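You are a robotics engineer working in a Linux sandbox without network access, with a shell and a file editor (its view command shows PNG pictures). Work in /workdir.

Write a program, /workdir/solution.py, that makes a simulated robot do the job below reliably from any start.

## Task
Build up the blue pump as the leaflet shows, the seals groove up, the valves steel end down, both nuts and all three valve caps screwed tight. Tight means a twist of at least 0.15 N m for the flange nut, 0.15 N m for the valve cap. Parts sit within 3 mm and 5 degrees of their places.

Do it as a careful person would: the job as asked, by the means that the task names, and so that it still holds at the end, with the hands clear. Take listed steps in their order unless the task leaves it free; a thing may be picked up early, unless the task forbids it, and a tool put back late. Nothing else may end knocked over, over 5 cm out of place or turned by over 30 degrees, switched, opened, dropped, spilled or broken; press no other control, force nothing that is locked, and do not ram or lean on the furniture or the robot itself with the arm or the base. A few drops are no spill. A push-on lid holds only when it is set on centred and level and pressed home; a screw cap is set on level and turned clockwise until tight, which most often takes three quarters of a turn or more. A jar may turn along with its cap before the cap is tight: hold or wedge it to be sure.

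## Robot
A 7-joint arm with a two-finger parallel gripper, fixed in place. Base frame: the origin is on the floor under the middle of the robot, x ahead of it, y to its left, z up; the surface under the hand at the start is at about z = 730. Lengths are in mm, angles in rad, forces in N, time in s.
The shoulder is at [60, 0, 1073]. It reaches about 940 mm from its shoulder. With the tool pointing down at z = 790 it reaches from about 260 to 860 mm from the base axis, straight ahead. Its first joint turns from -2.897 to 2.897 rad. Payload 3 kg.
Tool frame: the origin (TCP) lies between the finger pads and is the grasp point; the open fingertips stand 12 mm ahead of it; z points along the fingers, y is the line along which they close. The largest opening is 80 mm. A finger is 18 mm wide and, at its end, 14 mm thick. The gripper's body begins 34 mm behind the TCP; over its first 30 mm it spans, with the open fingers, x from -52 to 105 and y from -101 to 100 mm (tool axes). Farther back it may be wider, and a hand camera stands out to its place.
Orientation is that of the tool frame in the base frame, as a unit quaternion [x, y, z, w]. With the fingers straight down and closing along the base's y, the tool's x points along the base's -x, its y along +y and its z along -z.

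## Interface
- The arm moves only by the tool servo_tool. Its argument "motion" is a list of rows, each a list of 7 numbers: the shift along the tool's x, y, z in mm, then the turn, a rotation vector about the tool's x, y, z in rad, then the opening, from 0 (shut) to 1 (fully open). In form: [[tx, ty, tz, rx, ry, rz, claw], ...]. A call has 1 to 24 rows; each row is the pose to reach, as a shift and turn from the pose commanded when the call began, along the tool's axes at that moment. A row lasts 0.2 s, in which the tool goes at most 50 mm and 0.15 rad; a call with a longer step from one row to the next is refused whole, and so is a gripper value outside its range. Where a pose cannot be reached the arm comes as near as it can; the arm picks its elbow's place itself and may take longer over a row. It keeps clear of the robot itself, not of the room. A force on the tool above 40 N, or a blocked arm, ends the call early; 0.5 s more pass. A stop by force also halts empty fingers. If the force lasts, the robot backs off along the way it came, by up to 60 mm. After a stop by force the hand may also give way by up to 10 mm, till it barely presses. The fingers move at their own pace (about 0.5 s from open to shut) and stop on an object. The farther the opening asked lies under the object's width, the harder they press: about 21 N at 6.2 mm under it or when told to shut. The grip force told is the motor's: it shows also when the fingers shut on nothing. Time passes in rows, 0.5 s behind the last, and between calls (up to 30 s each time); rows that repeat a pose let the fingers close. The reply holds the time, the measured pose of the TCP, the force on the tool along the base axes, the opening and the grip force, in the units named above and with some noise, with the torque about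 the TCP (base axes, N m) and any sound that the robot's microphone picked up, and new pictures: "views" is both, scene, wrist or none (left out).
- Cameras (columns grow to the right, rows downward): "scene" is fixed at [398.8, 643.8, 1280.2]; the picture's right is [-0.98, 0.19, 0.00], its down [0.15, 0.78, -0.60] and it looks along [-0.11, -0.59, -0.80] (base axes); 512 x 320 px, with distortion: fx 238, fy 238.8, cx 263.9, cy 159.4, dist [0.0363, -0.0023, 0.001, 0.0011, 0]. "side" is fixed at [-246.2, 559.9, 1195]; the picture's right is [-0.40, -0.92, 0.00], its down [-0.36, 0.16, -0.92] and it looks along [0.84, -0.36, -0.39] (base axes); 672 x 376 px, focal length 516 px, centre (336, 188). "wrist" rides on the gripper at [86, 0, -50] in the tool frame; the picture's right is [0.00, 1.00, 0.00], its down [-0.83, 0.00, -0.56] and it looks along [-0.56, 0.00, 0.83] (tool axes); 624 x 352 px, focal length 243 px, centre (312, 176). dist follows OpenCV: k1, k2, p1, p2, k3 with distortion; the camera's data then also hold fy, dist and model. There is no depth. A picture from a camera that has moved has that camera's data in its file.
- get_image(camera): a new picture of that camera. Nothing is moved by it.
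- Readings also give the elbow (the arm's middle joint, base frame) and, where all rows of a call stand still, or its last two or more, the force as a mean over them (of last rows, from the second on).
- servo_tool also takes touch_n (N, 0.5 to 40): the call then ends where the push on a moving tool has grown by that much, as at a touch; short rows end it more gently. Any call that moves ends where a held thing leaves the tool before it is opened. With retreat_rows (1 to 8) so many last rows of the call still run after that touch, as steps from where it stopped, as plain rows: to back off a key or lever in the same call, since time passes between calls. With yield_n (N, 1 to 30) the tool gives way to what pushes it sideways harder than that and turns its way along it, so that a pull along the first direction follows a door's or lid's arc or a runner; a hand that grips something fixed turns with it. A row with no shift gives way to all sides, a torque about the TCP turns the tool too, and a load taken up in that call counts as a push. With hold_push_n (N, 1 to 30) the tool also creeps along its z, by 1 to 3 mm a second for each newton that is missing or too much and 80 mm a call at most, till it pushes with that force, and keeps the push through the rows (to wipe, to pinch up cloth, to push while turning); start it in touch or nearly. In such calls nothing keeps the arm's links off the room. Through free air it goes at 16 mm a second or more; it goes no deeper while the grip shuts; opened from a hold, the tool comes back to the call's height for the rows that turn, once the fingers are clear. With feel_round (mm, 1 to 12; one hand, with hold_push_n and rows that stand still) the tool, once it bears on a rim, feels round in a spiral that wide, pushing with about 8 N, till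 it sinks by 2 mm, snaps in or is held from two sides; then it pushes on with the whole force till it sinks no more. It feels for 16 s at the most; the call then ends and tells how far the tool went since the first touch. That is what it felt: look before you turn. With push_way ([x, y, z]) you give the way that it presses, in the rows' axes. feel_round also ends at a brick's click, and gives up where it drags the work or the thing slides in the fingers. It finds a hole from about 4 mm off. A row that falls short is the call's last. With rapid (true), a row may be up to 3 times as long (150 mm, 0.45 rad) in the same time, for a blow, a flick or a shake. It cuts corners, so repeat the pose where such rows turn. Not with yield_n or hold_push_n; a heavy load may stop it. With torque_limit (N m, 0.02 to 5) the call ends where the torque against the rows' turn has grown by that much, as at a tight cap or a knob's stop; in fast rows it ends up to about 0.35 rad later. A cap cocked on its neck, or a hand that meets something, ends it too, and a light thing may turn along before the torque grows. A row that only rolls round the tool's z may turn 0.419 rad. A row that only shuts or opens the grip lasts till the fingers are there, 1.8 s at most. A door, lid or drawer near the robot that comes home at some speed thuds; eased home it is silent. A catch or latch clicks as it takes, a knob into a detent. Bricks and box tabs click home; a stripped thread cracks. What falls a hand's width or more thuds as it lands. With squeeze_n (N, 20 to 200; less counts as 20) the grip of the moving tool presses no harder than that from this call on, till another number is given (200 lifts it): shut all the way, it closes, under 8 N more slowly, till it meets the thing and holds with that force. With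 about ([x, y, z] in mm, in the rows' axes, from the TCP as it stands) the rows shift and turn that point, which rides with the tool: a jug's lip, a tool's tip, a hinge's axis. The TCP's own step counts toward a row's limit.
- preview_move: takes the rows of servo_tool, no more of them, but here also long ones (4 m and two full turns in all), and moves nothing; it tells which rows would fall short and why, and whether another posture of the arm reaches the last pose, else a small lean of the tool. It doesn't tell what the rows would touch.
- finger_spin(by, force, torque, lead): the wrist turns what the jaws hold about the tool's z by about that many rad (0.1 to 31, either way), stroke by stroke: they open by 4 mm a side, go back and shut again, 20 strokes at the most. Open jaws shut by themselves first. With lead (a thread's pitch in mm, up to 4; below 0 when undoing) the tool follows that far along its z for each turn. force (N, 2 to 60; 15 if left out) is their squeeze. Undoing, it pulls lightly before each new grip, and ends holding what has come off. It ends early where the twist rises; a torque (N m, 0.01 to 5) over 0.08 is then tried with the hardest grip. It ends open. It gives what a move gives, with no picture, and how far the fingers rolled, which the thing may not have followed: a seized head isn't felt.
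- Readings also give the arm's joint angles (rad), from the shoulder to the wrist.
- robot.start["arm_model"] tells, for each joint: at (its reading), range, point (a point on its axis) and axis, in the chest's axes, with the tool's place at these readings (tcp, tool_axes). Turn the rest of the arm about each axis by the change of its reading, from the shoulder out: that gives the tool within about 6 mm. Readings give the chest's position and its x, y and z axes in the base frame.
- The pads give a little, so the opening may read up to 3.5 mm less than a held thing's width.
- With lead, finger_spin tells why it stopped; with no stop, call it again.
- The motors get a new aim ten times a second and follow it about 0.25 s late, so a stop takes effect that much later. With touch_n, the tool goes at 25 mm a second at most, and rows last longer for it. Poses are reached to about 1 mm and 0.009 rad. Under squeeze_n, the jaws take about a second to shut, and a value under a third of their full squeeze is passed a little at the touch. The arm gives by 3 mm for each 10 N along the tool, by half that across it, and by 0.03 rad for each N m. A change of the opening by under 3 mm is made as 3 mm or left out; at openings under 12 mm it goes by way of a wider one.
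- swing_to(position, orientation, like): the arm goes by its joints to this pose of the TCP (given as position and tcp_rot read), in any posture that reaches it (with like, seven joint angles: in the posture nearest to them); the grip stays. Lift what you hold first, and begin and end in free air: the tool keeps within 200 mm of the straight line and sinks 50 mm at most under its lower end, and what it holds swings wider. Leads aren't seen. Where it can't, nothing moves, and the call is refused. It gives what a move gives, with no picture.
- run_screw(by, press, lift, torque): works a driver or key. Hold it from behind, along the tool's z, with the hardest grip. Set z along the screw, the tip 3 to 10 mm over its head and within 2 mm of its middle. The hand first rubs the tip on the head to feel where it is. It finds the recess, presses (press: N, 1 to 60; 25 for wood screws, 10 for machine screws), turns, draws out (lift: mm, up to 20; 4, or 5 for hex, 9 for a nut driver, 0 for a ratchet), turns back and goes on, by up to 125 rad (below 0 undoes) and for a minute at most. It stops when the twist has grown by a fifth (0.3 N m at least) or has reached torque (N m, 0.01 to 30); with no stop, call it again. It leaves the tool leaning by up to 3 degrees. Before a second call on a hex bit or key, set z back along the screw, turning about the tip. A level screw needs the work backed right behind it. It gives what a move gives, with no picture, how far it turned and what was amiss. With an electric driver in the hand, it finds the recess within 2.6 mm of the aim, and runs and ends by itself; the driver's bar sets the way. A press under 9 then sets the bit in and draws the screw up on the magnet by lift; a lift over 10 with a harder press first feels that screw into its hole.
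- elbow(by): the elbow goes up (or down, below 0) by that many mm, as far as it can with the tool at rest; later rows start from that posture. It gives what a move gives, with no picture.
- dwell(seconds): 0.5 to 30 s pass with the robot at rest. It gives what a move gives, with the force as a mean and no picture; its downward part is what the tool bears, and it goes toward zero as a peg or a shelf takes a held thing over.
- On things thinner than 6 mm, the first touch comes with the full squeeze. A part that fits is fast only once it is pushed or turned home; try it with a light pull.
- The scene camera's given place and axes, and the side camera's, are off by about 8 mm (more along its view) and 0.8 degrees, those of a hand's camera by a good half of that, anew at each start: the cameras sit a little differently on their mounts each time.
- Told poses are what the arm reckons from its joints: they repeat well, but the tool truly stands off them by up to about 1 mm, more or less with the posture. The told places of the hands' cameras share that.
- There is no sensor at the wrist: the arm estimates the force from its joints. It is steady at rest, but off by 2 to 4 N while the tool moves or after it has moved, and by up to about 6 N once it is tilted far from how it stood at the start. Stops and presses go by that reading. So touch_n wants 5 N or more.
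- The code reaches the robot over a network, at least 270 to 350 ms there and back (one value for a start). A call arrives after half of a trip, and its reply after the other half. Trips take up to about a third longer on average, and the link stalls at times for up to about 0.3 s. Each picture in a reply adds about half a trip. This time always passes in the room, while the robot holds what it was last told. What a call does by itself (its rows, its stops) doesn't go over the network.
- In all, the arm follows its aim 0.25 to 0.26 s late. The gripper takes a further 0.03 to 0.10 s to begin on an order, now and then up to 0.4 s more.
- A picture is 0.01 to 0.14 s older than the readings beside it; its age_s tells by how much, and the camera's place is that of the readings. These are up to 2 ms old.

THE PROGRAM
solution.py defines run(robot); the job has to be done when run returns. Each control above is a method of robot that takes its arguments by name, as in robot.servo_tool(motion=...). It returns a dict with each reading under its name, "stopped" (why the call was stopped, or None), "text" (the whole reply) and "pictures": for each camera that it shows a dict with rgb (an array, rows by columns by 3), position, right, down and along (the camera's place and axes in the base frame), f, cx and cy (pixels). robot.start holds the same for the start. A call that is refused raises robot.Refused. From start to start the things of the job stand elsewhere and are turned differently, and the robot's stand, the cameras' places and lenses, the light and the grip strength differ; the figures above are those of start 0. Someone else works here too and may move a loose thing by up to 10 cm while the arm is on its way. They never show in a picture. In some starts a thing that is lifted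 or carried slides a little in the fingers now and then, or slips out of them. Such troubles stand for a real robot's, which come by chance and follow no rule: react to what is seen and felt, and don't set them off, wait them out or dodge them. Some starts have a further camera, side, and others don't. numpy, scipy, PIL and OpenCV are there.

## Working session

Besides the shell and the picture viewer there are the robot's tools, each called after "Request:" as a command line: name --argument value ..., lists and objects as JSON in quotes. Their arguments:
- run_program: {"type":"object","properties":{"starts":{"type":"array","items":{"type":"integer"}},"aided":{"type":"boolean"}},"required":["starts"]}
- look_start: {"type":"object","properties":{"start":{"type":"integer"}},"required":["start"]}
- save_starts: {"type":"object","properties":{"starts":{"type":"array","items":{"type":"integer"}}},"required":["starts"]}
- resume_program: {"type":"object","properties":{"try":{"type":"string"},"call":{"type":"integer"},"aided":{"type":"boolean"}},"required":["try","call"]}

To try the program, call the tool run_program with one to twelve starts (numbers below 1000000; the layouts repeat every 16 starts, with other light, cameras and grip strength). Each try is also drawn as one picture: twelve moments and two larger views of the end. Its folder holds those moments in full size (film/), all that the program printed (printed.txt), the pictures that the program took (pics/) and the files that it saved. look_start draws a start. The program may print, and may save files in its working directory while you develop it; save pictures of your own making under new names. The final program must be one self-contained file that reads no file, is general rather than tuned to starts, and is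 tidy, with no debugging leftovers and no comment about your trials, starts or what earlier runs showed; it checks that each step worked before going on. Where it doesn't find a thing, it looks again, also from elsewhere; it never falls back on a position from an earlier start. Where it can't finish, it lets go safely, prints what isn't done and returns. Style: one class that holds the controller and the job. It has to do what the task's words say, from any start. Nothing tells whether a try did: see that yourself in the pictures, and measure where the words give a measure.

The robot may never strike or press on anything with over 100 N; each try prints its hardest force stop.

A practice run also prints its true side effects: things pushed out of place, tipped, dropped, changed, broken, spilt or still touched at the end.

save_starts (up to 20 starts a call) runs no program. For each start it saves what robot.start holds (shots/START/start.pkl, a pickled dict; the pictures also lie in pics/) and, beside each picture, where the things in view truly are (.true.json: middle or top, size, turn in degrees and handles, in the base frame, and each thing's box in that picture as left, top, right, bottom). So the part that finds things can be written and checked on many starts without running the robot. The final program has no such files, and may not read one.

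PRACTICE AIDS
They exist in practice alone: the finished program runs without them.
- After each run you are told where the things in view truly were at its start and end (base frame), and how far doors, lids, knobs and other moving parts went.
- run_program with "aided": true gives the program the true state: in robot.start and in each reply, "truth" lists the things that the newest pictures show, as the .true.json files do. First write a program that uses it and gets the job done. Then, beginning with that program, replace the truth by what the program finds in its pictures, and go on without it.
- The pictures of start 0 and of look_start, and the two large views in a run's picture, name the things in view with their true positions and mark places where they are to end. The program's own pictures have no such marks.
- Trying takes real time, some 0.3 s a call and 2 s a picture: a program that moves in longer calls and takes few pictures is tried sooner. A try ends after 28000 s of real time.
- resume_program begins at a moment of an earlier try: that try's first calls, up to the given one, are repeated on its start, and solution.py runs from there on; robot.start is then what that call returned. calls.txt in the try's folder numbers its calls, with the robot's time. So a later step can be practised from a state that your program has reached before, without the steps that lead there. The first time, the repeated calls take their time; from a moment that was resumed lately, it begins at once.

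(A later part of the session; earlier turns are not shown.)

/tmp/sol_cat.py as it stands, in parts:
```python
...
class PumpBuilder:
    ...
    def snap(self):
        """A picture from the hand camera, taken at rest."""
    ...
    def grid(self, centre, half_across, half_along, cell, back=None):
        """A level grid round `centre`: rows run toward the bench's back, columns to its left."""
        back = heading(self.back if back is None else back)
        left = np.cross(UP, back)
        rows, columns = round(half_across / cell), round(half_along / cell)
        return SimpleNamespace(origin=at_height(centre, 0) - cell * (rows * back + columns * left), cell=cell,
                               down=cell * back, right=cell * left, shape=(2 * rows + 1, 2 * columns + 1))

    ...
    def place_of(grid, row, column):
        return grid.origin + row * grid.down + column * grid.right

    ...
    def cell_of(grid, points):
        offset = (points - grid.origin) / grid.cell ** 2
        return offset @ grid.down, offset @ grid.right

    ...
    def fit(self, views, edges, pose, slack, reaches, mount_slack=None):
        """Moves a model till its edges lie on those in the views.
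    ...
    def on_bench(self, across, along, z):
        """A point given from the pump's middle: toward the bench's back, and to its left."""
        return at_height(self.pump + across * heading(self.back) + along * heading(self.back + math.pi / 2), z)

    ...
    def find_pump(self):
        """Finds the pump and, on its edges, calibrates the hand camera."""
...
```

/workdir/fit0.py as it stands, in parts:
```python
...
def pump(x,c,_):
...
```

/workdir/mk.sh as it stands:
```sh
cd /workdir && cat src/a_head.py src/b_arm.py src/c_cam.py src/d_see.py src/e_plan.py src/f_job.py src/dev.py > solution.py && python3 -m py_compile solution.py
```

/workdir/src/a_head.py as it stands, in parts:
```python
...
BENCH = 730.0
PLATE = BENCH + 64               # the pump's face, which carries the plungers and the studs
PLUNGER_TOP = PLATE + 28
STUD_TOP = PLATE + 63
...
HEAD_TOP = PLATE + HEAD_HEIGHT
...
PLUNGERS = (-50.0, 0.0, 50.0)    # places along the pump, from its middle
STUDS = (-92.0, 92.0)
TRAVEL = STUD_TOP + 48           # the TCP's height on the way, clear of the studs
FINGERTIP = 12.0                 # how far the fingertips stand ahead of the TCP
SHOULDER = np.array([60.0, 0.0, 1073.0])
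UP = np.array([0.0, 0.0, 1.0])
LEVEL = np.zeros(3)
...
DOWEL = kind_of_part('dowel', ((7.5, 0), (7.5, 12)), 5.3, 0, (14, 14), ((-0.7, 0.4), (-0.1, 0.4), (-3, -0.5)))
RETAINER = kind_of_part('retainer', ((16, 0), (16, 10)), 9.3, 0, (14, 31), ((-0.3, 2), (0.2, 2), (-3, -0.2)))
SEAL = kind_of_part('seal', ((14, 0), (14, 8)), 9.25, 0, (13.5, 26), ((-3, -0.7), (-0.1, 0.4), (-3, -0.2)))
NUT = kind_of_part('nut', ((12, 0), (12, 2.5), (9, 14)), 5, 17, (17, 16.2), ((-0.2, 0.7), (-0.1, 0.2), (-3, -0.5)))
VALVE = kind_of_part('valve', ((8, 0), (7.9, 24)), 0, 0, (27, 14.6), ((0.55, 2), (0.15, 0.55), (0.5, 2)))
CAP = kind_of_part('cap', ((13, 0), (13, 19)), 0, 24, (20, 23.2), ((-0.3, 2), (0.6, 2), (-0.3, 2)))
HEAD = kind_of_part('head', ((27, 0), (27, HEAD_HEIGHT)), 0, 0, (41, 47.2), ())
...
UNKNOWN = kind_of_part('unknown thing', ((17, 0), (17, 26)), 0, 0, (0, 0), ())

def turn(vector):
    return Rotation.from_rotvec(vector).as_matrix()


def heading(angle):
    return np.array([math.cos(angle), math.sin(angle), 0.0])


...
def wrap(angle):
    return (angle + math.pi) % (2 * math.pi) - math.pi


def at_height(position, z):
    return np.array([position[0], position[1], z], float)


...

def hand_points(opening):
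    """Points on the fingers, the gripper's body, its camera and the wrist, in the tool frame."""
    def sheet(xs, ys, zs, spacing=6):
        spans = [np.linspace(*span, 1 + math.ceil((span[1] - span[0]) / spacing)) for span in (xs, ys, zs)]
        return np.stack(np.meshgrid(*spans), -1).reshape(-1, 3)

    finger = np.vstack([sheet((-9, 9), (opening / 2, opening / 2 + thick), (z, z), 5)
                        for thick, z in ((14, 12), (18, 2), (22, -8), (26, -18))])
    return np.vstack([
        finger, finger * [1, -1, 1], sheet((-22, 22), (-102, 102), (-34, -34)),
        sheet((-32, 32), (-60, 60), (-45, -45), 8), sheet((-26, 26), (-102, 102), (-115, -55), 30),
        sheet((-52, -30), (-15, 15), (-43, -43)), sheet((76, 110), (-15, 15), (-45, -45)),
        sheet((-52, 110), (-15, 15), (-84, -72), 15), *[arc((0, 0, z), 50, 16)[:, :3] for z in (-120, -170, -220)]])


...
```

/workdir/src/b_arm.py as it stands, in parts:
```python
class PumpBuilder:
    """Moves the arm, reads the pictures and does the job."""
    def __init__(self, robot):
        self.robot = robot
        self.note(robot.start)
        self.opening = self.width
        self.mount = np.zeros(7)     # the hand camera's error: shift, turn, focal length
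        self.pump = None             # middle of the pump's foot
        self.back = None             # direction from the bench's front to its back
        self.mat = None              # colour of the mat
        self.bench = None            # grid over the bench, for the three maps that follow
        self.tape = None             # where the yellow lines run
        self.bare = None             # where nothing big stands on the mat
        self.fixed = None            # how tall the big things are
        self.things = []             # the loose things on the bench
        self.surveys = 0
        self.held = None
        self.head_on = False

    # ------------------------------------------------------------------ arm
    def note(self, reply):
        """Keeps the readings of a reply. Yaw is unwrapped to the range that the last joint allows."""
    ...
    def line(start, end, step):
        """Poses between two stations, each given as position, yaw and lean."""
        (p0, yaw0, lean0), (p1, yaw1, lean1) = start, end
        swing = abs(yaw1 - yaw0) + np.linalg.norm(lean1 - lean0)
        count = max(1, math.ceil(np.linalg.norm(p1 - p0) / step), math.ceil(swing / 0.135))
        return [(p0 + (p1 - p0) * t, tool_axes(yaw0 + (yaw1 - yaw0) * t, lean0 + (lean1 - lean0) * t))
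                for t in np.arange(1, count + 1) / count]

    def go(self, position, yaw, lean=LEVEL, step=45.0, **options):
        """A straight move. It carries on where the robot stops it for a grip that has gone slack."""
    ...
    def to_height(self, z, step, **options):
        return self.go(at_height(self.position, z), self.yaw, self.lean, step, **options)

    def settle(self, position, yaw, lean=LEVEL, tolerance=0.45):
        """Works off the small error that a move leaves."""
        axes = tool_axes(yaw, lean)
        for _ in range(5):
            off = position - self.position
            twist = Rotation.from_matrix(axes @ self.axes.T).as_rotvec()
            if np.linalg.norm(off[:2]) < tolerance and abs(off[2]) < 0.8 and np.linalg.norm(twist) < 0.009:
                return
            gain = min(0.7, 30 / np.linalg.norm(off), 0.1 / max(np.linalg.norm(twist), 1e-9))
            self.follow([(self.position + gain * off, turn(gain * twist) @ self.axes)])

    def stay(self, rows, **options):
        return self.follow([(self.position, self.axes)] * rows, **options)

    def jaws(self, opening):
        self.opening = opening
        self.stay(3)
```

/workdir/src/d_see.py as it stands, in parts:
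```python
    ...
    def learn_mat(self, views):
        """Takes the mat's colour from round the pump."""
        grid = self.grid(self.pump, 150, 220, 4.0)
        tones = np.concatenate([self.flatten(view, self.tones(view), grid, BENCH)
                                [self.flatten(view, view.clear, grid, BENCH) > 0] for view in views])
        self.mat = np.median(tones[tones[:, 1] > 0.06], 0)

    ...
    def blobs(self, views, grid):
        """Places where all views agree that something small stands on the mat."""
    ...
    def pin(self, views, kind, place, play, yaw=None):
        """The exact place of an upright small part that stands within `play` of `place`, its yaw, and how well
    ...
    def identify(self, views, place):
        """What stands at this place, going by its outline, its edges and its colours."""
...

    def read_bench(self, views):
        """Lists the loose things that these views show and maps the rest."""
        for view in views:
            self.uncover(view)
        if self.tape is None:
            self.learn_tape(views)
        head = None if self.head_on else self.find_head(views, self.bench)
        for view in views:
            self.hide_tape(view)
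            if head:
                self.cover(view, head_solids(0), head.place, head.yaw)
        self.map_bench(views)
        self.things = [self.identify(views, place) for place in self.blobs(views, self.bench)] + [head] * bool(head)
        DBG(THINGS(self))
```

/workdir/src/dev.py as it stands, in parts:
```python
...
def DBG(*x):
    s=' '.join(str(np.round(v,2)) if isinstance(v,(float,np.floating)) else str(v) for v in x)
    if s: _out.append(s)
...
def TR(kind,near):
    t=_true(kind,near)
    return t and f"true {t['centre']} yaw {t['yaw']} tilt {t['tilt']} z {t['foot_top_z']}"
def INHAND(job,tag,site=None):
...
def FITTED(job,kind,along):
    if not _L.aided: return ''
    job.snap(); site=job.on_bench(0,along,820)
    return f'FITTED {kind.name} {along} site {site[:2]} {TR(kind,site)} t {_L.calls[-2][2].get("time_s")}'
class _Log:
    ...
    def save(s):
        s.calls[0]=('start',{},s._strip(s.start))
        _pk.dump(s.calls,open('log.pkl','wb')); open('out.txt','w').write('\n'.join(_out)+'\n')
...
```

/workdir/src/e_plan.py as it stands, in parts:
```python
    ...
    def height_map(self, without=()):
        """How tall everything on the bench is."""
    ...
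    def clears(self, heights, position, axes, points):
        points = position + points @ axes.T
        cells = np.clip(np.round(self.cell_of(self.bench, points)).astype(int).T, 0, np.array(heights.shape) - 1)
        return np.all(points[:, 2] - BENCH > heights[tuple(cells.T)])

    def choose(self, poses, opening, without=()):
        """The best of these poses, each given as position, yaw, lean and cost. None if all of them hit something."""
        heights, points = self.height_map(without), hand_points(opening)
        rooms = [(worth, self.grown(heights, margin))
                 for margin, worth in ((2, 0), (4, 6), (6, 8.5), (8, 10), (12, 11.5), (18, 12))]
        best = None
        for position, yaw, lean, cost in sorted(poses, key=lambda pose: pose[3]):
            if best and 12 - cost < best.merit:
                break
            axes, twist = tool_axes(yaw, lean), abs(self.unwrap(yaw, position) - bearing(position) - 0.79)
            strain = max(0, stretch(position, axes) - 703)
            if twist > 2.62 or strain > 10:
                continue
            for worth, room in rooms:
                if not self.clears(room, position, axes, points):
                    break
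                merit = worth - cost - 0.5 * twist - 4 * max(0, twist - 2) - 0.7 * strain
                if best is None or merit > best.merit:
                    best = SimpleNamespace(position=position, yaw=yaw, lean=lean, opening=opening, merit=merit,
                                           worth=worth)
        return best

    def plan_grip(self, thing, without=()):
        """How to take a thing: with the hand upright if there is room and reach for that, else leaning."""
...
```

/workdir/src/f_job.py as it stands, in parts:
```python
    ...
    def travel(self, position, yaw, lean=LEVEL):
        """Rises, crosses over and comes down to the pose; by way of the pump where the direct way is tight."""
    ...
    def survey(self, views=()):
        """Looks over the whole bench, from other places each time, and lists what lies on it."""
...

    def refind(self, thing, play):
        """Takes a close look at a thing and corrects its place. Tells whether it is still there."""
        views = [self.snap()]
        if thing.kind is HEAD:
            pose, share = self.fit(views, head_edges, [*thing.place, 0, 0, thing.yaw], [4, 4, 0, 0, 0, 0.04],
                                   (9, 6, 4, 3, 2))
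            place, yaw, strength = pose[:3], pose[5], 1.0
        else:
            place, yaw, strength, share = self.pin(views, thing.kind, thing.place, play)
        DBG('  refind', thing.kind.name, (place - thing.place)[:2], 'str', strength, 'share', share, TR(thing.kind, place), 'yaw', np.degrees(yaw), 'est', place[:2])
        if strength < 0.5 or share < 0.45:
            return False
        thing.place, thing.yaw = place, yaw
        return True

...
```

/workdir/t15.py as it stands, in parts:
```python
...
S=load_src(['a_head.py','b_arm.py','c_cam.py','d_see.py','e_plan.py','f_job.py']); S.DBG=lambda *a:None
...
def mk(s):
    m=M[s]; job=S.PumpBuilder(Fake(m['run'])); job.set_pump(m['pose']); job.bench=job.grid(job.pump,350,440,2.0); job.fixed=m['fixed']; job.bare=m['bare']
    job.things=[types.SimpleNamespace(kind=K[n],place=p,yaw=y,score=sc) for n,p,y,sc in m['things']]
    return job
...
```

View /workdir/v/a.png

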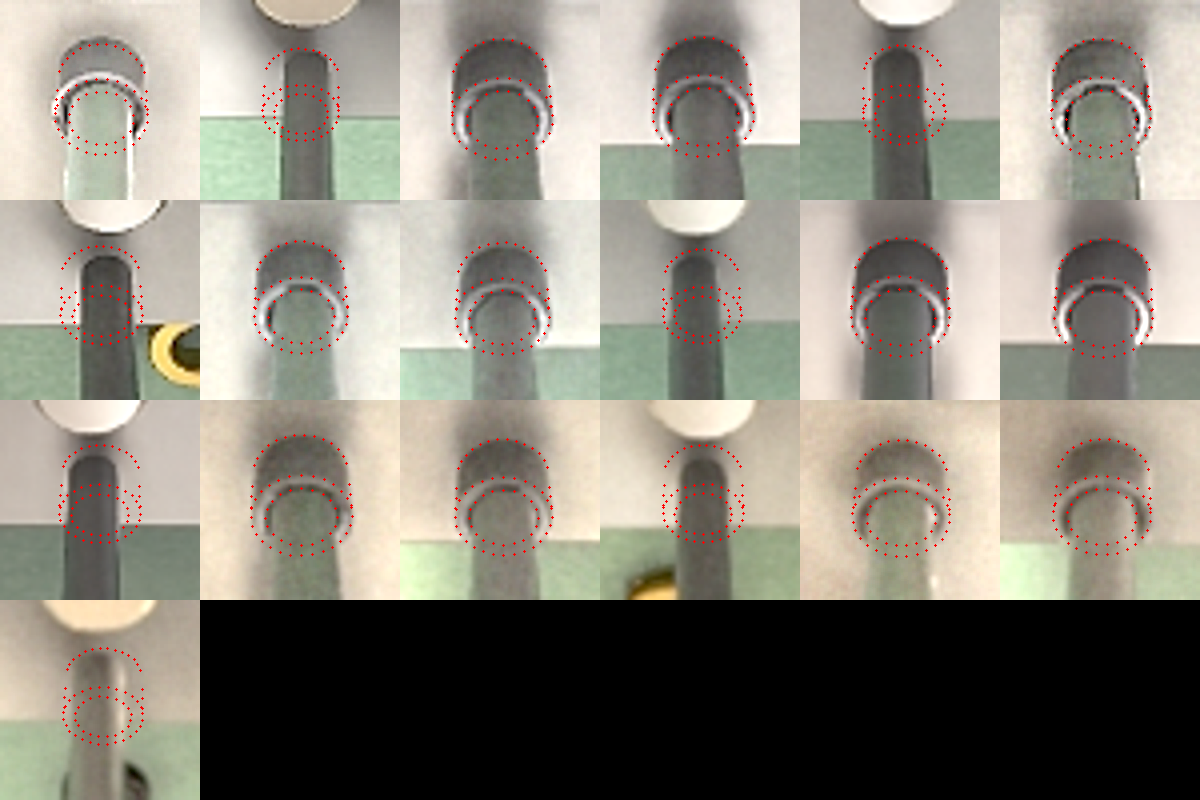

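```bash
cd /workdir && cp -r src src_v1 && python3 - <<'E'
s=open('src/a_head.py').read()
s=s.replace('''

def turn(vector):''','''

def leaflet_step(kind, places, rim, release, seat, probe=0.0, push=8):
    """The part's foot meets `rim` where it is off its place, is let go at `release` and ends at `seat`.
    The fingertips, `probe` apart, then press on its top with the force `push`."""
    return SimpleNamespace(kind=kind, places=places, rim=rim, release=release, seat=seat, probe=probe, push=push)


STEPS = (leaflet_step(DOWEL, STUDS, STUD_TOP, PLATE + 22, PLATE, 12),
         leaflet_step(RETAINER, PLUNGERS, PLUNGER_TOP, PLATE + 10, PLATE, 20.5),
         leaflet_step(SEAL, PLUNGERS, PLUNGER_TOP, PLATE + 13, PLATE + RETAINER.height, 20.5, 13),
         leaflet_step(HEAD, (0.0,), STUD_TOP, PLATE, PLATE, 28, 15),
         leaflet_step(NUT, STUDS, STUD_TOP, STUD_TOP - 9, HEAD_TOP, 12),
         leaflet_step(VALVE, PLUNGERS, HEAD_TOP - 7, HEAD_TOP - 13, HEAD_TOP - 16),
         leaflet_step(CAP, PLUNGERS, HEAD_TOP + 8, HEAD_TOP - 4, HEAD_TOP - 4.5))
THREAD_PITCH = 1.5
TIGHT = 0.3                      # N m
SEARCH = ((0, 0), (1.3, 0), (-1.3, 0), (2.6, 0), (-2.6, 0), (0, 1), (0, -1), (3.9, 0), (-3.9, 0))    # tool x, y


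def turn(vector):''',1)
s=s.replace('''def hand_points(opening):''','''def wrist_points(position, axes):
    """Points on the underside of the wrist and the forearm at this pose."""
    last_joint = position - 207 * axes[:, 2]
    aside = np.cross(axes[:, 2], SHOULDER - last_joint)
    aside /= np.linalg.norm(aside)
    wrist = last_joint + 88 * np.cross(aside, axes[:, 2])
    inward = (SHOULDER - wrist) / np.linalg.norm(SHOULDER - wrist)
    a, b = np.meshgrid(np.arange(-120, 121, 12), np.arange(-36, 160, 12))
    return wrist + a.reshape(-1, 1) * aside + b.reshape(-1, 1) * inward - 58 * UP


def hand_points(opening):''',1)
open('src/a_head.py','w').write(s)

s=open('src/b_arm.py').read()
s=s.replace('''        self.surveys = 0
''','''        self.surveys = 0
        self.failed = []             # grips that did not work
        self.to_do = [(step, along) for step in STEPS for along in step.places]
''')
s=s.replace('''    def settle(self''','''    def lower(self, z, push=7):
        """Goes down to this height, or onto what is in the way. A touch counts once it repeats."""
        for _ in range(6):
            before = self.position[2]
            self.to_height(z, 2, touch_n=push)
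            DBG('   lower', self.position[2] - z, bool(self.stopped), self.force)
            if not z + 1 < self.position[2] < before - 1:
                return

    def settle(self''')
open('src/b_arm.py','w').write(s)

s=open('src/d_see.py').read()
s=s.replace('''        self.things = [self.identify(views, place) for place in self.blobs(views, self.bench)] + [head] * bool(head)
''','''        things = sorted((self.identify(views, place) for place in self.blobs(views, self.bench)),
                        key=lambda thing: -thing.score)
        for step in STEPS:
            for surplus in [thing for thing in things if thing.kind is step.kind][self.missing(step.kind):]:
                surplus.kind = UNKNOWN
        self.things = things + [head] * bool(head)
''')
s=s.replace('''    def read_bench(self''','''    def missing(self, kind):
        return sum(step.kind is kind for step, _ in self.to_do)

    def read_bench(self''')
open('src/d_see.py','w').write(s)

s=open('src/e_plan.py').read()
s=s.replace('''        points = position + points @ axes.T
''','''        points = np.vstack([position + points @ axes.T, wrist_points(position, axes)])
''')
s=s.replace('''            if twist > 2.62 or strain > 10:
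                continue
''','''            if twist > 2.62 or strain > 10:
                continue
            cost += 8 * sum(math.dist(position, grip.position) < 12 and abs(wrap(yaw - grip.yaw)) < 0.3
                            and math.dist(lean, grip.lean) < 0.15 for grip in self.failed)
''')
s+='''
    def hindered(self, thing):
        """How many of the parts that are due before this thing could not be taken with it on the bench."""
        due = [step.kind for step, _ in self.to_do]
        due = due[:next((k for k, kind in enumerate(due) if kind is thing.kind), 0)]
        parts = [part for part in self.things if any(part.kind is kind for kind in due)
                 and math.dist(part.place, thing.place) < thing.kind.radius + (190 if thing.kind is HEAD else 110)]
        self.things.append(thing)
        grips = [(self.plan_grip(part), part.kind is due[0]) for part in parts]
        self.things.pop()
        return sum(1 + 2 * urgent for grip, urgent in grips if not (grip and grip.worth))

    def free_spot(self, held):
        """Where to stand the held thing so that the upright hand can take it: the hand's pose, and the thing there."""
        free = np.uint8(self.height_map() == 0) & self.bare
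        room = np.minimum(cv2.distanceTransform(free, cv2.DIST_L2, 5) * self.bench.cell, 70)
        if held.kind is HEAD:
            room = cv2.erode(room, np.ones((1, round(170 / self.bench.cell))))
        across, along = np.meshgrid(*[(np.arange(size) - size // 2) * self.bench.cell for size in self.bench.shape],
                                    indexing='ij')
        merit = np.where((abs(across + 60) < 145) & (abs(along) < 230) & (room > held.kind.radius + 4),
                         room + 20 - 0.03 * np.hypot(across + 100, along), 0)
        yaws = (-math.pi / 2, math.pi / 2) if held.kind is HEAD else np.radians(np.arange(0, 360, 10))
        spots = []
        while merit.max() > 0 and len(spots) < 14 and all(flaws for flaws, _, _ in spots):
            cell = np.unravel_index(merit.argmax(), merit.shape)
            merit[np.hypot(across - across[cell], along - along[cell]) < 30] = 0
            place = at_height(self.place_of(self.bench, *cell), BENCH)
            pose = self.choose([(place + held.height * UP, self.back + yaw, held.grip.lean, 0) for yaw in yaws],
                               held.grip.opening)
            if pose:
                thing = SimpleNamespace(kind=held.kind, place=place, yaw=pose.yaw + held.turned)
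                grip = self.plan_grip(thing)
                if grip:
                    spots.append((self.hindered(thing) + 2 * grip.lean.any() + (min(pose.worth, grip.worth) < 6),
                                  pose, thing))
        if not spots:
            raise RuntimeError(f'there is no room to put the {held.kind.name} down')
        DBG('spots', [int(s[0]) for s in spots])
        return min(spots, key=lambda spot: spot[0])[1:]

    def next_pick(self, kind):
        """The part of this kind that is easiest to take, or a thing that has to make room for one; and its grip."""
        parts = [thing for thing in self.things if thing.kind is kind]
        plans = [(grip.merit, part, grip) for part in parts for grip in [self.plan_grip(part)] if grip]
        if not any(grip.worth for _, _, grip in plans):
            for part in parts:
                for other in self.things:
                    if other is not part and other.kind.grip_width and math.dist(other.place, part.place) < 170:
                        after, grip = self.plan_grip(part, [other]), self.plan_grip(other)
                        if after and grip:
                            plans.append((min(after.merit, grip.merit) - 3, other, grip))
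        return max(plans, key=lambda plan: plan[0], default=(0, None, None))[1:]
'''
open('src/e_plan.py','w').write(s)

s=open('src/f_job.py').read()
a=s.index('    def refind(')
s=s[:a]+'''    def refind(self, thing):
        """Takes a close look at a thing and corrects its place. Tells whether it is still there."""
        views = [self.snap()]
        if thing.kind is HEAD:
            pose, share = self.fit(views, head_edges, [*thing.place, 0, 0, thing.yaw], [4, 4, 0, 0, 0, 0.04],
                                   (9, 6, 4, 3, 2))
            place, yaw, there = pose[:3], pose[5], share > 0.42
            DBG('  refind head', (place - thing.place)[:2], 'str 1 share', share, TR(thing.kind, place), 'est', place[:2])
        else:
            place, yaw, strength, share = self.pin(views, thing.kind, thing.place, 5)
            there = strength > 0.47 and share > 0.3
            DBG('  refind', thing.kind.name, (place - thing.place)[:2], 'str', strength, 'share', share, TR(thing.kind, place), 'est', place[:2])
        if there:
            thing.place, thing.yaw = place, yaw
        return there

    def shut_on(self, kind):
        """Closes the jaws: softly on a seal, which has to stay round. Tells whether they hold such a part."""
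        for opening in (30, 26, 26) if kind is SEAL else (kind.grip_width + 6, 0):
            self.opening = opening
            self.stay(5 if kind is SEAL else 2)
        return self.holds(kind)

    def holds(self, kind):
        return kind.grip_width - 2 < self.width < kind.grip_width + 5 and self.squeeze > (0.5 if kind is SEAL else 10)

    def seen_in_hand(self):
        """Where along the tool's x the held part appears to sit."""
        place = self.pin([self.snap()], self.held.kind, self.position - self.held.height * UP, 5)[0]
        return (place - self.position) @ self.axes[:, 0]

    def pick(self, thing, grip):
        """Takes a thing off the bench. Tells whether it is in the jaws."""
        kind, rise = thing.kind, grip.position - thing.place
        DBG('pick', len(_L.calls), kind.name, thing.place[:2], 'yaw', grip.yaw, grip.lean, grip.worth)
        self.opening = grip.opening
        self.travel(grip.position + 50 * UP, grip.yaw, grip.lean)
        if self.refind(thing):
            self.settle(thing.place + rise + 50 * UP, grip.yaw, grip.lean)
            self.to_height(BENCH + kind.height + 22, 12, touch_n=10)
            for _ in range(2):
                if self.go(thing.place + rise, grip.yaw, grip.lean, 3, touch_n=8):
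                    break
            DBG('  down', self.position - thing.place - rise, self.stopped[:50])
            if self.position[2] < grip.position[2] + 2.5:
                self.settle(thing.place + rise, grip.yaw, grip.lean)
                if self.shut_on(kind):
                    DBG('  shut', self.position - thing.place - rise, self.width, self.squeeze, self.stopped[:50])
                    self.things = [other for other in self.things if other is not thing]
                    self.held = SimpleNamespace(kind=kind, height=self.position[2] - BENCH, grip=grip,
                                                turned=thing.yaw - self.yaw)
                    self.held.offset = self.seen_in_hand() if kind is SEAL else 0
                    DBG(INHAND(self, 'shut'))
                    self.to_height(self.position[2] + 15, 5)
                    return True
                DBG('  MISSED', self.width, self.squeeze)
                self.jaws(grip.opening)
        self.failed.append(grip)
        return False

    def let_go(self):
        """Opens the jaws a little and draws them up."""
        self.jaws(self.held.kind.grip_width + 13)
        self.held = None
        self.to_height(self.position[2] + 20, 6)

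    def set_aside(self):
        """Stands the held thing on a free spot. Tells whether it stayed in the jaws till there."""
        pose, thing = self.free_spot(self.held)
        DBG('aside', len(_L.calls), thing.place, pose.yaw, pose.worth)
        self.travel(pose.position + 35 * UP, pose.yaw, pose.lean)
        self.settle(pose.position + 35 * UP, pose.yaw, pose.lean)
        DBG(INHAND(self, 'aside'))
        if not self.holds(thing.kind):
            self.held = None
            return False
        self.to_height(pose.position[2] + 8, 7, touch_n=10)
        self.lower(pose.position[2] - (0.5 if thing.kind is SEAL else 1.5))
        thing.place = at_height(self.position, BENCH)
        self.let_go()
        self.things.append(thing)
        return True

    def fetch(self, kind):
        """Gets a part of this kind into the upright hand."""
        misses = 0
        for _ in range(16):
            thing, grip = self.next_pick(kind)
            if thing and self.pick(thing, grip):
                if thing.kind is kind and not grip.lean.any():
                    return
                if self.set_aside():
                    continue
            misses += 1
            if misses > 6:
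                break
            self.survey()
        raise RuntimeError(f'no {kind.name} could be picked up')

    # ------------------------------------------------------------------ job

    def over(self, along, z):
        """The pose of the hand over a place on the pump."""
        return self.on_bench(0, along, z), self.back + math.pi / 2

    def feel_in(self, step, along):
        """Lowers the held part into its place, trying a little to the side where it meets the rim."""
        rim, release = step.rim + self.held.height, step.release + self.held.height
        self.to_height(rim + 5, 4, touch_n=8)
        for shift in SEARCH:
            position, yaw = self.over(along, self.position[2])
            self.settle(position + self.axes[:, :2] @ shift, yaw)
            self.lower(release)
            if self.position[2] < rim - 3.5:
                break
            DBG('  RIM', shift, self.position[2] - self.held.height)
            self.to_height(self.position[2] + 3.5, 3.5)
        else:
            return False
        if not step.kind.flats and self.position[2] > release + 4.5:
            self.lower(release, 14)
        return self.position[2] < release + 8 and self.holds(step.kind)

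    def spin(self, by):
        reply = self.note(self.robot.finger_spin(by=by, force=40, torque=TIGHT if by > 0 else 3 * TIGHT,
                                                 lead=math.copysign(THREAD_PITCH, by)))
        self.opening = self.width
        DBG('  spin', self.position, reply.get('fingers rolled'), self.stopped[:70], self.width)
        return reply.get('fingers rolled', 0)

    def screw(self, step, along):
        """Turns the nut or cap that has been set on till it is tight. Tells whether it came tight."""
        kind, foot = step.kind, self.position[2] - self.held.height
        DBG('  set', foot)
        self.held = None
        if math.dist(self.position, self.over(along, self.position[2])[0]) > 1:
            self.jaws(kind.grip_width + 10)
        for _ in range(8):
            if self.squeeze < 5:
                self.settle(self.on_bench(0, along, max(foot, step.seat) + kind.grip_height), self.yaw)
            foot -= self.spin(12) * THREAD_PITCH / (2 * math.pi)
            if 'twist' in self.stopped:
                return True
        return False

    def put_on(self, step, along):
        """Takes the held part to its place and leaves it there, unless it has slid in the jaws or does not go in.
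        Tells whether it was screwed tight."""
        held = self.held
        self.travel(*self.over(along, step.rim + held.height + 25))
        DBG(INHAND(self, 'hover', 1))
        if not self.holds(held.kind) or held.kind is SEAL and abs(self.seen_in_hand() - held.offset) > 2.1:
            return False
        if not self.feel_in(step, along):
            self.to_height(step.rim + held.height + 25, 4)
        elif held.kind.flats:
            return self.screw(step, along)
        else:
            self.let_go()
        return False

    def seen_home(self, step, along):
        self.opening = step.kind.grip_width + 13
        self.go(*self.over(along, max(self.position[2], step.seat + 75)), step=15)
        strength = self.pin([self.snap()], step.kind, self.on_bench(0, along, step.seat), 1)[2]
        DBG('  seen', strength)
        return strength > 0.3

    def press(self, step, along):
        """Presses on the part with the fingertips. Tells how far its top stands above where it belongs;
        None if they meet nothing."""
        home = step.seat + step.kind.height + FINGERTIP
        lowest = max(home - 4.5, step.release + step.kind.grip_height - 1)
        self.to_height(max(self.position[2], step.rim + step.kind.height + FINGERTIP + 6), 8)
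        self.opening = step.probe
        self.go(*self.over(along, self.position[2]))
        self.stay(2)
        self.settle(*self.over(along, self.position[2]))
        self.lower(lowest, step.push)
        proud = self.position[2] - home if self.position[2] > lowest + 1.3 else None
        DBG('  press', proud)
        self.to_height(self.position[2] + 10, 5)
        return proud

    def take_back(self, step, along, proud, jammed):
        """Lifts a part off that stands on its place but is not home."""
        kind = step.kind
        self.jaws(kind.grip_width + 16)
        self.lower(step.seat + proud + kind.grip_height)
        if jammed:
            self.spin(-12)
        if self.shut_on(kind):
            self.held = SimpleNamespace(kind=kind, height=self.position[2] - step.seat - proud, turned=math.pi / 2,
                                        grip=SimpleNamespace(lean=LEVEL, opening=kind.grip_width + 13))
            for _ in range(2):
                if self.to_height(step.rim + self.held.height + 25, 3, touch_n=25):
                    return
        self.held = None
        self.jaws(kind.grip_width + 13)

    def install(self, step, along):
        """Fits one part and makes sure that it is home."""
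        kind = step.kind
        for _ in range(6):
            self.fetch(kind)
            tight = self.put_on(step, along)
            if not (self.held and self.holds(kind)):
                self.held = None
                falls_home = kind is DOWEL or kind is RETAINER
                if falls_home and self.seen_home(step, along):
                    return
                proud = self.press(step, along)
                if falls_home and self.seen_home(step, along):
                    return
                if proud is not None and proud < 2.2:
                    if kind.flats and not tight:
                        raise RuntimeError(f'a {kind.name} does not come tight')
                    return
                if proud is not None:
                    self.take_back(step, along, proud, tight)
            DBG('FAILED', kind.name, along, len(_L.calls))
            if not (self.held and self.set_aside()):
                self.survey()
        raise RuntimeError(f'a {kind.name} could not be fitted')

    def build(self):
        views = self.find_pump()[1:7]
        self.learn_mat(views)
        self.bench = self.grid(self.pump, 350, 440, 2.0)
        self.fixed = np.zeros(self.bench.shape, np.float32)
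        self.survey(views)
        while self.to_do:
            step, along = self.to_do[0]
            self.install(step, along)
            self.head_on |= step.kind is HEAD
            self.to_do.pop(0)
            DBG(FITTED(self, step.kind, along))

    def withdraw(self):
        """Puts down what the jaws still hold and takes the hand clear of the work."""
        if self.held and self.holds(self.held.kind):
            try:
                self.set_aside()
            except RuntimeError:
                self.travel(self.held.grip.position + 30 * UP, self.held.grip.yaw, self.held.grip.lean)
                self.lower(BENCH + self.held.height)
                self.let_go()
        self.to_height(max(self.position[2], TRAVEL + 60), 20)

    def run(self):
        try:
            self.build()
        except (RuntimeError, self.robot.Refused) as trouble:
            left = ', '.join(f'{self.missing(step.kind)} x {step.kind.name}' for step in STEPS if self.missing(step.kind))
            print(f'Stopped, since {trouble}. Not fitted: {left}.')
        self.withdraw()


def run(robot):
    PumpBuilder(robot).run()
'''
open('src/f_job.py','w').write(s)
E
cat > t17.py <<'E'
from t15 import *
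import time
ims=[]
for s in M:
    job=mk(s); odd=[]; t=time.time()
    im=cv2.cvtColor((255*np.sqrt(np.clip(job.height_map()/300,0,1))).astype(np.uint8),cv2.COLOR_GRAY2RGB)
    while job.to_do:
        k=job.to_do[0][0].kind
        for n in range(5):
            x,g=job.next_pick(k)
            if not g:
                odd.append((k.name,None)); xs=[x for x in job.things if x.kind is k]
                if xs: x=xs[0]; job.things=[y for y in job.things if y is not x]; r,c=job.cell_of(job.bench,x.place); cv2.circle(im,(int(c),int(r)),11,(255,0,0),2)
                break
            job.things=[y for y in job.things if y is not x]; r,c=job.cell_of(job.bench,x.place)
            if g.lean.any() or g.worth<6 or x.kind is not k: odd.append((x.kind.name+'*'*(x.kind is not k),g.worth,*g.lean[:2].round(2).tolist(),round(g.position[2])))
            r2,c2=job.cell_of(job.bench,x.place-50*S.heading(g.yaw)); cv2.line(im,(int(c),int(r)),(int(c2),int(r2)),(255,255,0) if g.lean.any() else (0,255,0))
            if x.kind is k and not g.lean.any(): break
            pose,th=job.free_spot(types.SimpleNamespace(kind=x.kind,height=g.position[2]-730,grip=g,turned=x.yaw-g.yaw)); job.things.append(th)
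            r2,c2=job.cell_of(job.bench,th.place); cv2.arrowedLine(im,(int(c),int(r)),(int(c2),int(r2)),(0,160,255),1,tipLength=.1)
        else: odd.append('LOOP')
        if k is S.HEAD: job.head_on=True
        job.to_do.pop(0)
    ims.append(im[::-1,::-1])
    print(s,round(time.time()-t),str(odd).replace("'",'').replace(', ',' '),flush=True)
Image.fromarray(np.vstack([np.hstack(ims[i:i+4]) for i in (0,4,8,12)])).save('v/m.png')
E
sh mk.sh && timeout 570 python3 t17.py
```

```text
0 1 [(seal 11.5 0.0 0.2 745)]
1 3 [(head 12 -0.26 0.0 771) (nut 11.5 0.0 -0.2 747) (nut 8.5 0.0 0.4 747) (cap 10 0.0 0.1 750)]
2 3 [(retainer 8.5 0.0 0.6 746) (retainer 6 0.0 0.5 746) (head 8.5 -0.09 0.0 771) (nut 6 0.0 0.1 747) (nut 11.5 0.0 -0.4 747)]
3 2 [(dowel 11.5 0.0 0.5 746) (seal 11.5 0.0 -0.3 746)]
4 2 [(head 0 -0.17 0.0 777)]
5 1 [(seal 11.5 0.0 -0.2 745) (head 10 -0.26 0.0 771)]
6 2 [(retainer 12 0.0 0.2 745) (seal 12 0.0 -0.2 745) (cap 11.5 0.0 -0.1 750)]
7 2 [(valve 11.5 0.0 -0.2 757)]
8 3 [(dowel 11.5 0.0 0.2 745) (seal 10 0.0 0.1 744) (seal 10 0.0 0.3 746) (cap 6 0.0 -0.2 750)]
9 5 [(head* 12 0 0 771) (retainer 6 -0.08 -0.2 748) (cap 11.5 -0.16 -0.4 751)]
10 3 [(retainer 11.5 0.0 0.2 745) (retainer 10 0.0 -0.2 745) (head 10 -0.26 0.0 771) (nut 10 0.24 -0.1 751)]
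11 2 [(nut 11.5 0.0 -0.1 747) (cap 11.5 0.0 -0.4 750)]
12 5 [(head* 12 0 0 771) (retainer 6 0.0 -0.2 745) (nut 12 0.0 -0.2 747) (cap 11.5 0.0 -0.3 750)]
13 7 [(head* 10 0 0 771) (dowel 6 0.0 0.5 749) (nut 11.5 0.0 -0.1 747)]
14 2 [(nut 12 0.16 -0.3 750) (cap 10 0.0 -0.4 750)]
15 9 [(dowel 11.5 0.0 0.3 746) (head* 10 0 0 771) (dowel 6 0.0 -0.2 745) (retainer 11.5 0.0 0.4 746)]
```

View /workdir/v/m.png

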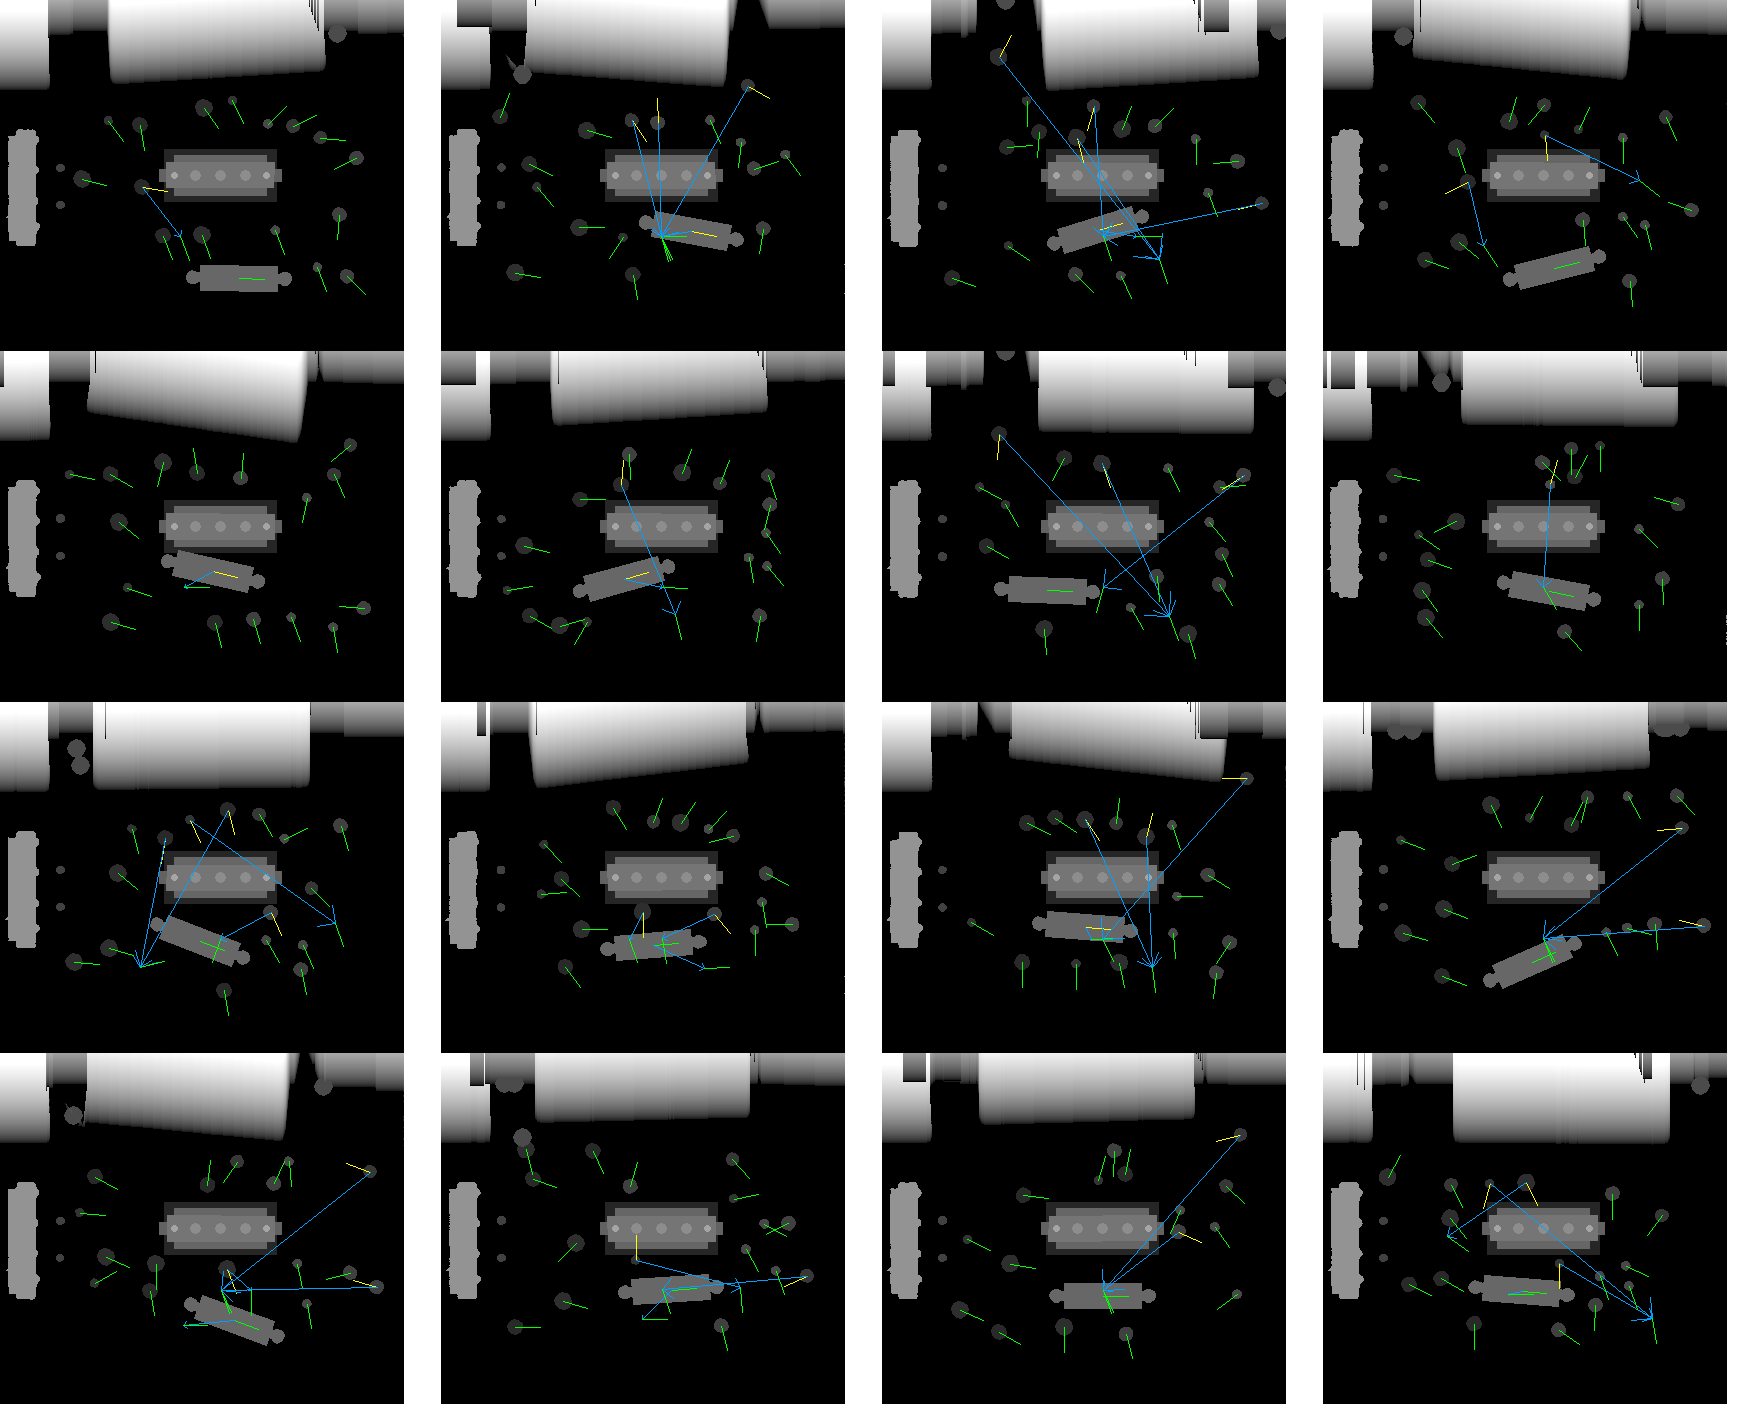

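Request:
run_program --starts '[25,28,29,31]' --aided true

```text
start 25: the program ran to its end; ended at 1403 s after 637 calls; force stops 3, the hardest at 43 N; side effects: none; picture: runs/026_start25/film.png
truly, at the start (base frame, mm): alloy pump head middle [304.0, 409.0, 755.0], turned -175.0 degrees; hollow dowel middle [84.0, 612.0, 736.0], turned -134.0 degrees; hollow dowel middle [80.0, 512.0, 736.0], turned -94.0 degrees; seal retainer middle [161.0, 442.0, 735.0], turned 177.0 degrees; cup seal middle [128.0, 366.0, 734.0], turned 111.0 degrees; cage valve middle [521.0, 496.0, 742.0], turned 13.0 degrees; seal retainer middle [282.0, 477.0, 735.0], turned -177.0 degrees; cup seal middle [120.0, 543.0, 734.0], turned -1.0 degrees; cage valve middle [507.0, 441.0, 742.0], turned 64.0 degrees; seal retainer middle [358.0, 655.0, 735.0], turned -93.0 degrees; cup seal middle [224.0, 685.0, 734.0], turned -109.0 degrees; cage valve middle [415.0, 643.0, 742.0], turned -107.0 degrees; flange nut middle [464.0, 629.0, 737.0], turned 132.0 degrees; flange nut middle [304.0, 657.0, 737.0], turned 124.0 degrees; valve cap middle [582.0, 451.0, 739.0], turned -62.0 degrees; valve cap middle [426.0, 472.0, 739.0], turned 18.0 degrees
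truly, at the end (base frame, mm): alloy pump head middle [320.0, 544.0, 818.0], turned 180.0 degrees; hollow dowel middle [412.0, 545.0, 800.0], turned -93.0 degrees; hollow dowel middle [228.0, 545.0, 800.0], turned -97.0 degrees; seal retainer middle [370.0, 545.0, 799.0], turned 176.0 degrees; cup seal middle [370.0, 545.0, 808.0], turned -180.0 degrees; cage valve middle [322.0, 547.0, 846.0], turned 127.0 degrees; seal retainer middle [270.0, 545.0, 799.0], turned -82.0 degrees; cup seal middle [270.0, 545.0, 808.0], turned 126.0 degrees; cage valve middle [370.0, 544.0, 839.0], turned 154.0 degrees; seal retainer middle [320.0, 545.0, 799.0], turned -148.0 degrees; cup seal middle [320.0, 545.0, 808.0], turned -52.0 degrees; cage valve middle [270.0, 545.0, 839.0], turned -151.0 degrees; flange nut middle [412.0, 545.0, 850.0], turned 108.0 degrees; flange nut middle [228.0, 545.0, 850.0], turned 47.0 degrees; valve cap middle [582.0, 451.0, 739.0], turned -62.0 degrees; valve cap middle [426.0, 472.0, 739.0], turned 18.0 degrees
Stopped, since a cap does not come tight. Not fitted: 3 x cap.

start 28: the program ran to its end; ended at 1089 s after 706 calls; force stops 0; side effects: none; picture: runs/026_start28/film.png
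truly, at the start (base frame, mm): alloy pump head middle [360.0, 151.0, 755.0], turned -65.0 degrees; hollow dowel middle [294.0, 522.0, 736.0], turned 141.0 degrees; hollow dowel middle [215.0, 401.0, 736.0], turned -180.0 degrees; seal retainer middle [329.0, 342.0, 735.0], turned 34.0 degrees; cup seal middle [282.0, 312.0, 734.0], turned -100.0 degrees; cage valve middle [486.0, 72.0, 742.0], turned -56.0 degrees; seal retainer middle [268.0, 422.0, 735.0], turned 169.0 degrees; cup seal middle [366.0, 551.0, 734.0], turned 82.0 degrees; cage valve middle [529.0, 142.0, 742.0], turned -6.0 degrees; seal retainer middle [423.0, 233.0, 735.0], turned 141.0 degrees; cup seal middle [513.0, 381.0, 734.0], turned 53.0 degrees; cage valve middle [662.0, 300.0, 742.0], turned -29.0 degrees; flange nut middle [589.0, 372.0, 737.0], turned 178.0 degrees; flange nut middle [763.0, 170.0, 737.0], turned 101.0 degrees; valve cap middle [609.0, -4.0, 739.0], turned -133.0 degrees; valve cap middle [591.0, 55.0, 739.0], turned -32.0 degrees
truly, at the end (base frame, mm): alloy pump head middle [280.0, 217.0, 755.0], turned -45.0 degrees; hollow dowel middle [535.0, 235.0, 800.0], turned 144.0 degrees; hollow dowel middle [405.0, 366.0, 800.0], turned 151.0 degrees; seal retainer middle [470.0, 301.0, 799.0], turned 124.0 degrees; cup seal middle [506.0, 265.0, 808.0], turned -13.0 degrees; cage valve middle [486.0, 72.0, 742.0], turned -56.0 degrees; seal retainer middle [506.0, 265.0, 799.0], turned -164.0 degrees; cup seal middle [640.0, 253.0, 744.0], turned -172.0 degrees; cage valve middle [529.0, 142.0, 742.0], turned -6.0 degrees; seal retainer middle [435.0, 336.0, 799.0], turned -106.0 degrees; cup seal middle [470.0, 301.0, 808.0], turned -26.0 degrees; cage valve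 middle [662.0, 300.0, 742.0], turned -29.0 degrees; flange nut middle [589.0, 372.0, 737.0], turned 178.0 degrees; flange nut middle [763.0, 170.0, 737.0], turned 101.0 degrees; valve cap middle [609.0, -4.0, 739.0], turned -133.0 degrees; valve cap middle [591.0, 55.0, 739.0], turned -32.0 degrees
Stopped, since no seal could be picked up. Not fitted: 1 x seal, 1 x head, 2 x nut, 3 x valve, 3 x cap.

start 29: the program ran to its end; ended at 1874 s after 877 calls; force stops 0; side effects: none; picture: runs/026_start29/film.png
truly, at the start (base frame, mm): alloy pump head middle [326.0, 271.0, 755.0], turned -42.0 degrees; hollow dowel middle [544.0, 312.0, 736.0], turned 15.0 degrees; hollow dowel middle [318.0, 363.0, 736.0], turned -180.0 degrees; seal retainer middle [157.0, 407.0, 735.0], turned -63.0 degrees; cup seal middle [54.0, 439.0, 734.0], turned -47.0 degrees; cage valve middle [502.0, 150.0, 742.0], turned -15.0 degrees; seal retainer middle [319.0, 675.0, 735.0], turned 178.0 degrees; cup seal middle [288.0, 623.0, 734.0], turned 138.0 degrees; cage valve middle [490.0, 223.0, 742.0], turned -20.0 degrees; seal retainer middle [258.0, 471.0, 735.0], turned 151.0 degrees; cup seal middle [412.0, 578.0, 734.0], turned 106.0 degrees; cage valve middle [551.0, 233.0, 742.0], turned -4.0 degrees; flange nut middle [538.0, 99.0, 737.0], turned 40.0 degrees; flange nut middle [598.0, 369.0, 737.0], turned -28.0 degrees; valve cap middle [347.0, 149.0, 739.0], turned -122.0 degrees; valve cap middle [587.0, 199.0, 739.0], turned 43.0 degrees
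truly, at the end (base frame, mm): alloy pump head middle [400.0, 371.0, 818.0], turned -45.0 degrees; hollow dowel middle [334.0, 436.0, 800.0], turned -99.0 degrees; seal retainer middle [435.0, 336.0, 799.0], turned -79.0 degrees; cup seal middle [364.0, 406.0, 808.0], turned -124.0 degrees; cage valve middle [435.0, 336.0, 839.0], turned 57.0 degrees; seal retainer middle [400.0, 371.0, 799.0], turned -101.0 degrees; cup seal middle [435.0, 336.0, 808.0], turned 158.0 degrees; cage valve middle [399.0, 371.0, 839.0], turned 45.0 degrees; seal retainer middle [364.0, 406.0, 799.0], turned -78.0 degrees; cup seal middle [400.0, 371.0, 808.0], turned 169.0 degrees; cage valve middle [364.0, 407.0, 839.0], turned 25.0 degrees; flange nut middle [334.0, 436.0, 850.0], turned -180.0 degrees; flange nut middle [465.0, 306.0, 850.0], turned 1.0 degrees; valve cap middle [364.0, 407.0, 848.0], turned 75.0 degrees; valve cap middle [435.0, 336.0, 848.0], turned -164.0 degrees; valve cap middle [400.0, 371.0, 848.0], turned 52.0 degrees

start 31: the program ran to its end; ended at 1017 s after 668 calls; force stops 0; side effects: none; picture: runs/026_start31/film.png
truly, at the start (base frame, mm): alloy pump head middle [421.0, 313.0, 755.0], turned 130.0 degrees; hollow dowel middle [514.0, 299.0, 736.0], turned -142.0 degrees; hollow dowel middle [529.0, 511.0, 736.0], turned 84.0 degrees; seal retainer middle [393.0, 664.0, 735.0], turned 101.0 degrees; cup seal middle [326.0, 445.0, 734.0], turned 34.0 degrees; cage valve middle [580.0, 170.0, 742.0], turned -64.0 degrees; seal retainer middle [581.0, 460.0, 735.0], turned -118.0 degrees; cup seal middle [308.0, 334.0, 734.0], turned -60.0 degrees; cage valve middle [605.0, 202.0, 742.0], turned -13.0 degrees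; seal retainer middle [423.0, 517.0, 735.0], turned -89.0 degrees; cup seal middle [271.0, 482.0, 734.0], turned -174.0 degrees; cage valve middle [554.0, 224.0, 742.0], turned 36.0 degrees; flange nut middle [472.0, 564.0, 737.0], turned 138.0 degrees; flange nut middle [727.0, 223.0, 737.0], turned 66.0 degrees; valve cap middle [419.0, 205.0, 739.0], turned -23.0 degrees; valve cap middle [507.0, 189.0, 739.0], turned -76.0 degrees
truly, at the end (base frame, mm): alloy pump head middle [432.0, 359.0, 753.0], turned 135.0 degrees; hollow dowel middle [476.0, 436.0, 800.0], turned -54.0 degrees; hollow dowel middle [606.0, 306.0, 800.0], turned -171.0 degrees; seal retainer middle [541.0, 371.0, 799.0], turned 111.0 degrees; cup seal middle [541.0, 371.0, 808.0], turned 69.0 degrees; cage valve middle [580.0, 170.0, 742.0], turned -64.0 degrees; seal retainer middle [506.0, 407.0, 799.0], turned -47.0 degrees; cup seal middle [506.0, 407.0, 808.0], turned 26.0 degrees; cage valve middle [605.0, 202.0, 742.0], turned -13.0 degrees; seal retainer middle [577.0, 336.0, 799.0], turned -39.0 degrees; cup seal middle [576.0, 336.0, 808.0], turned -154.0 degrees; cage valve middle [554.0, 224.0, 742.0], turned 36.0 degrees; flange nut middle [472.0, 564.0, 737.0], turned 138.0 degrees; flange nut middle [727.0, 223.0, 737.0], turned 66.0 degrees; valve cap middle [419.0, 205.0, 739.0], turned -23.0 degrees; valve cap middle [507.0, 189.0, 739.0], turned -76.0 degrees
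Stopped, since no head could be picked up. Not fitted: 1 x head, 2 x nut, 3 x valve, 3 x cap.
```

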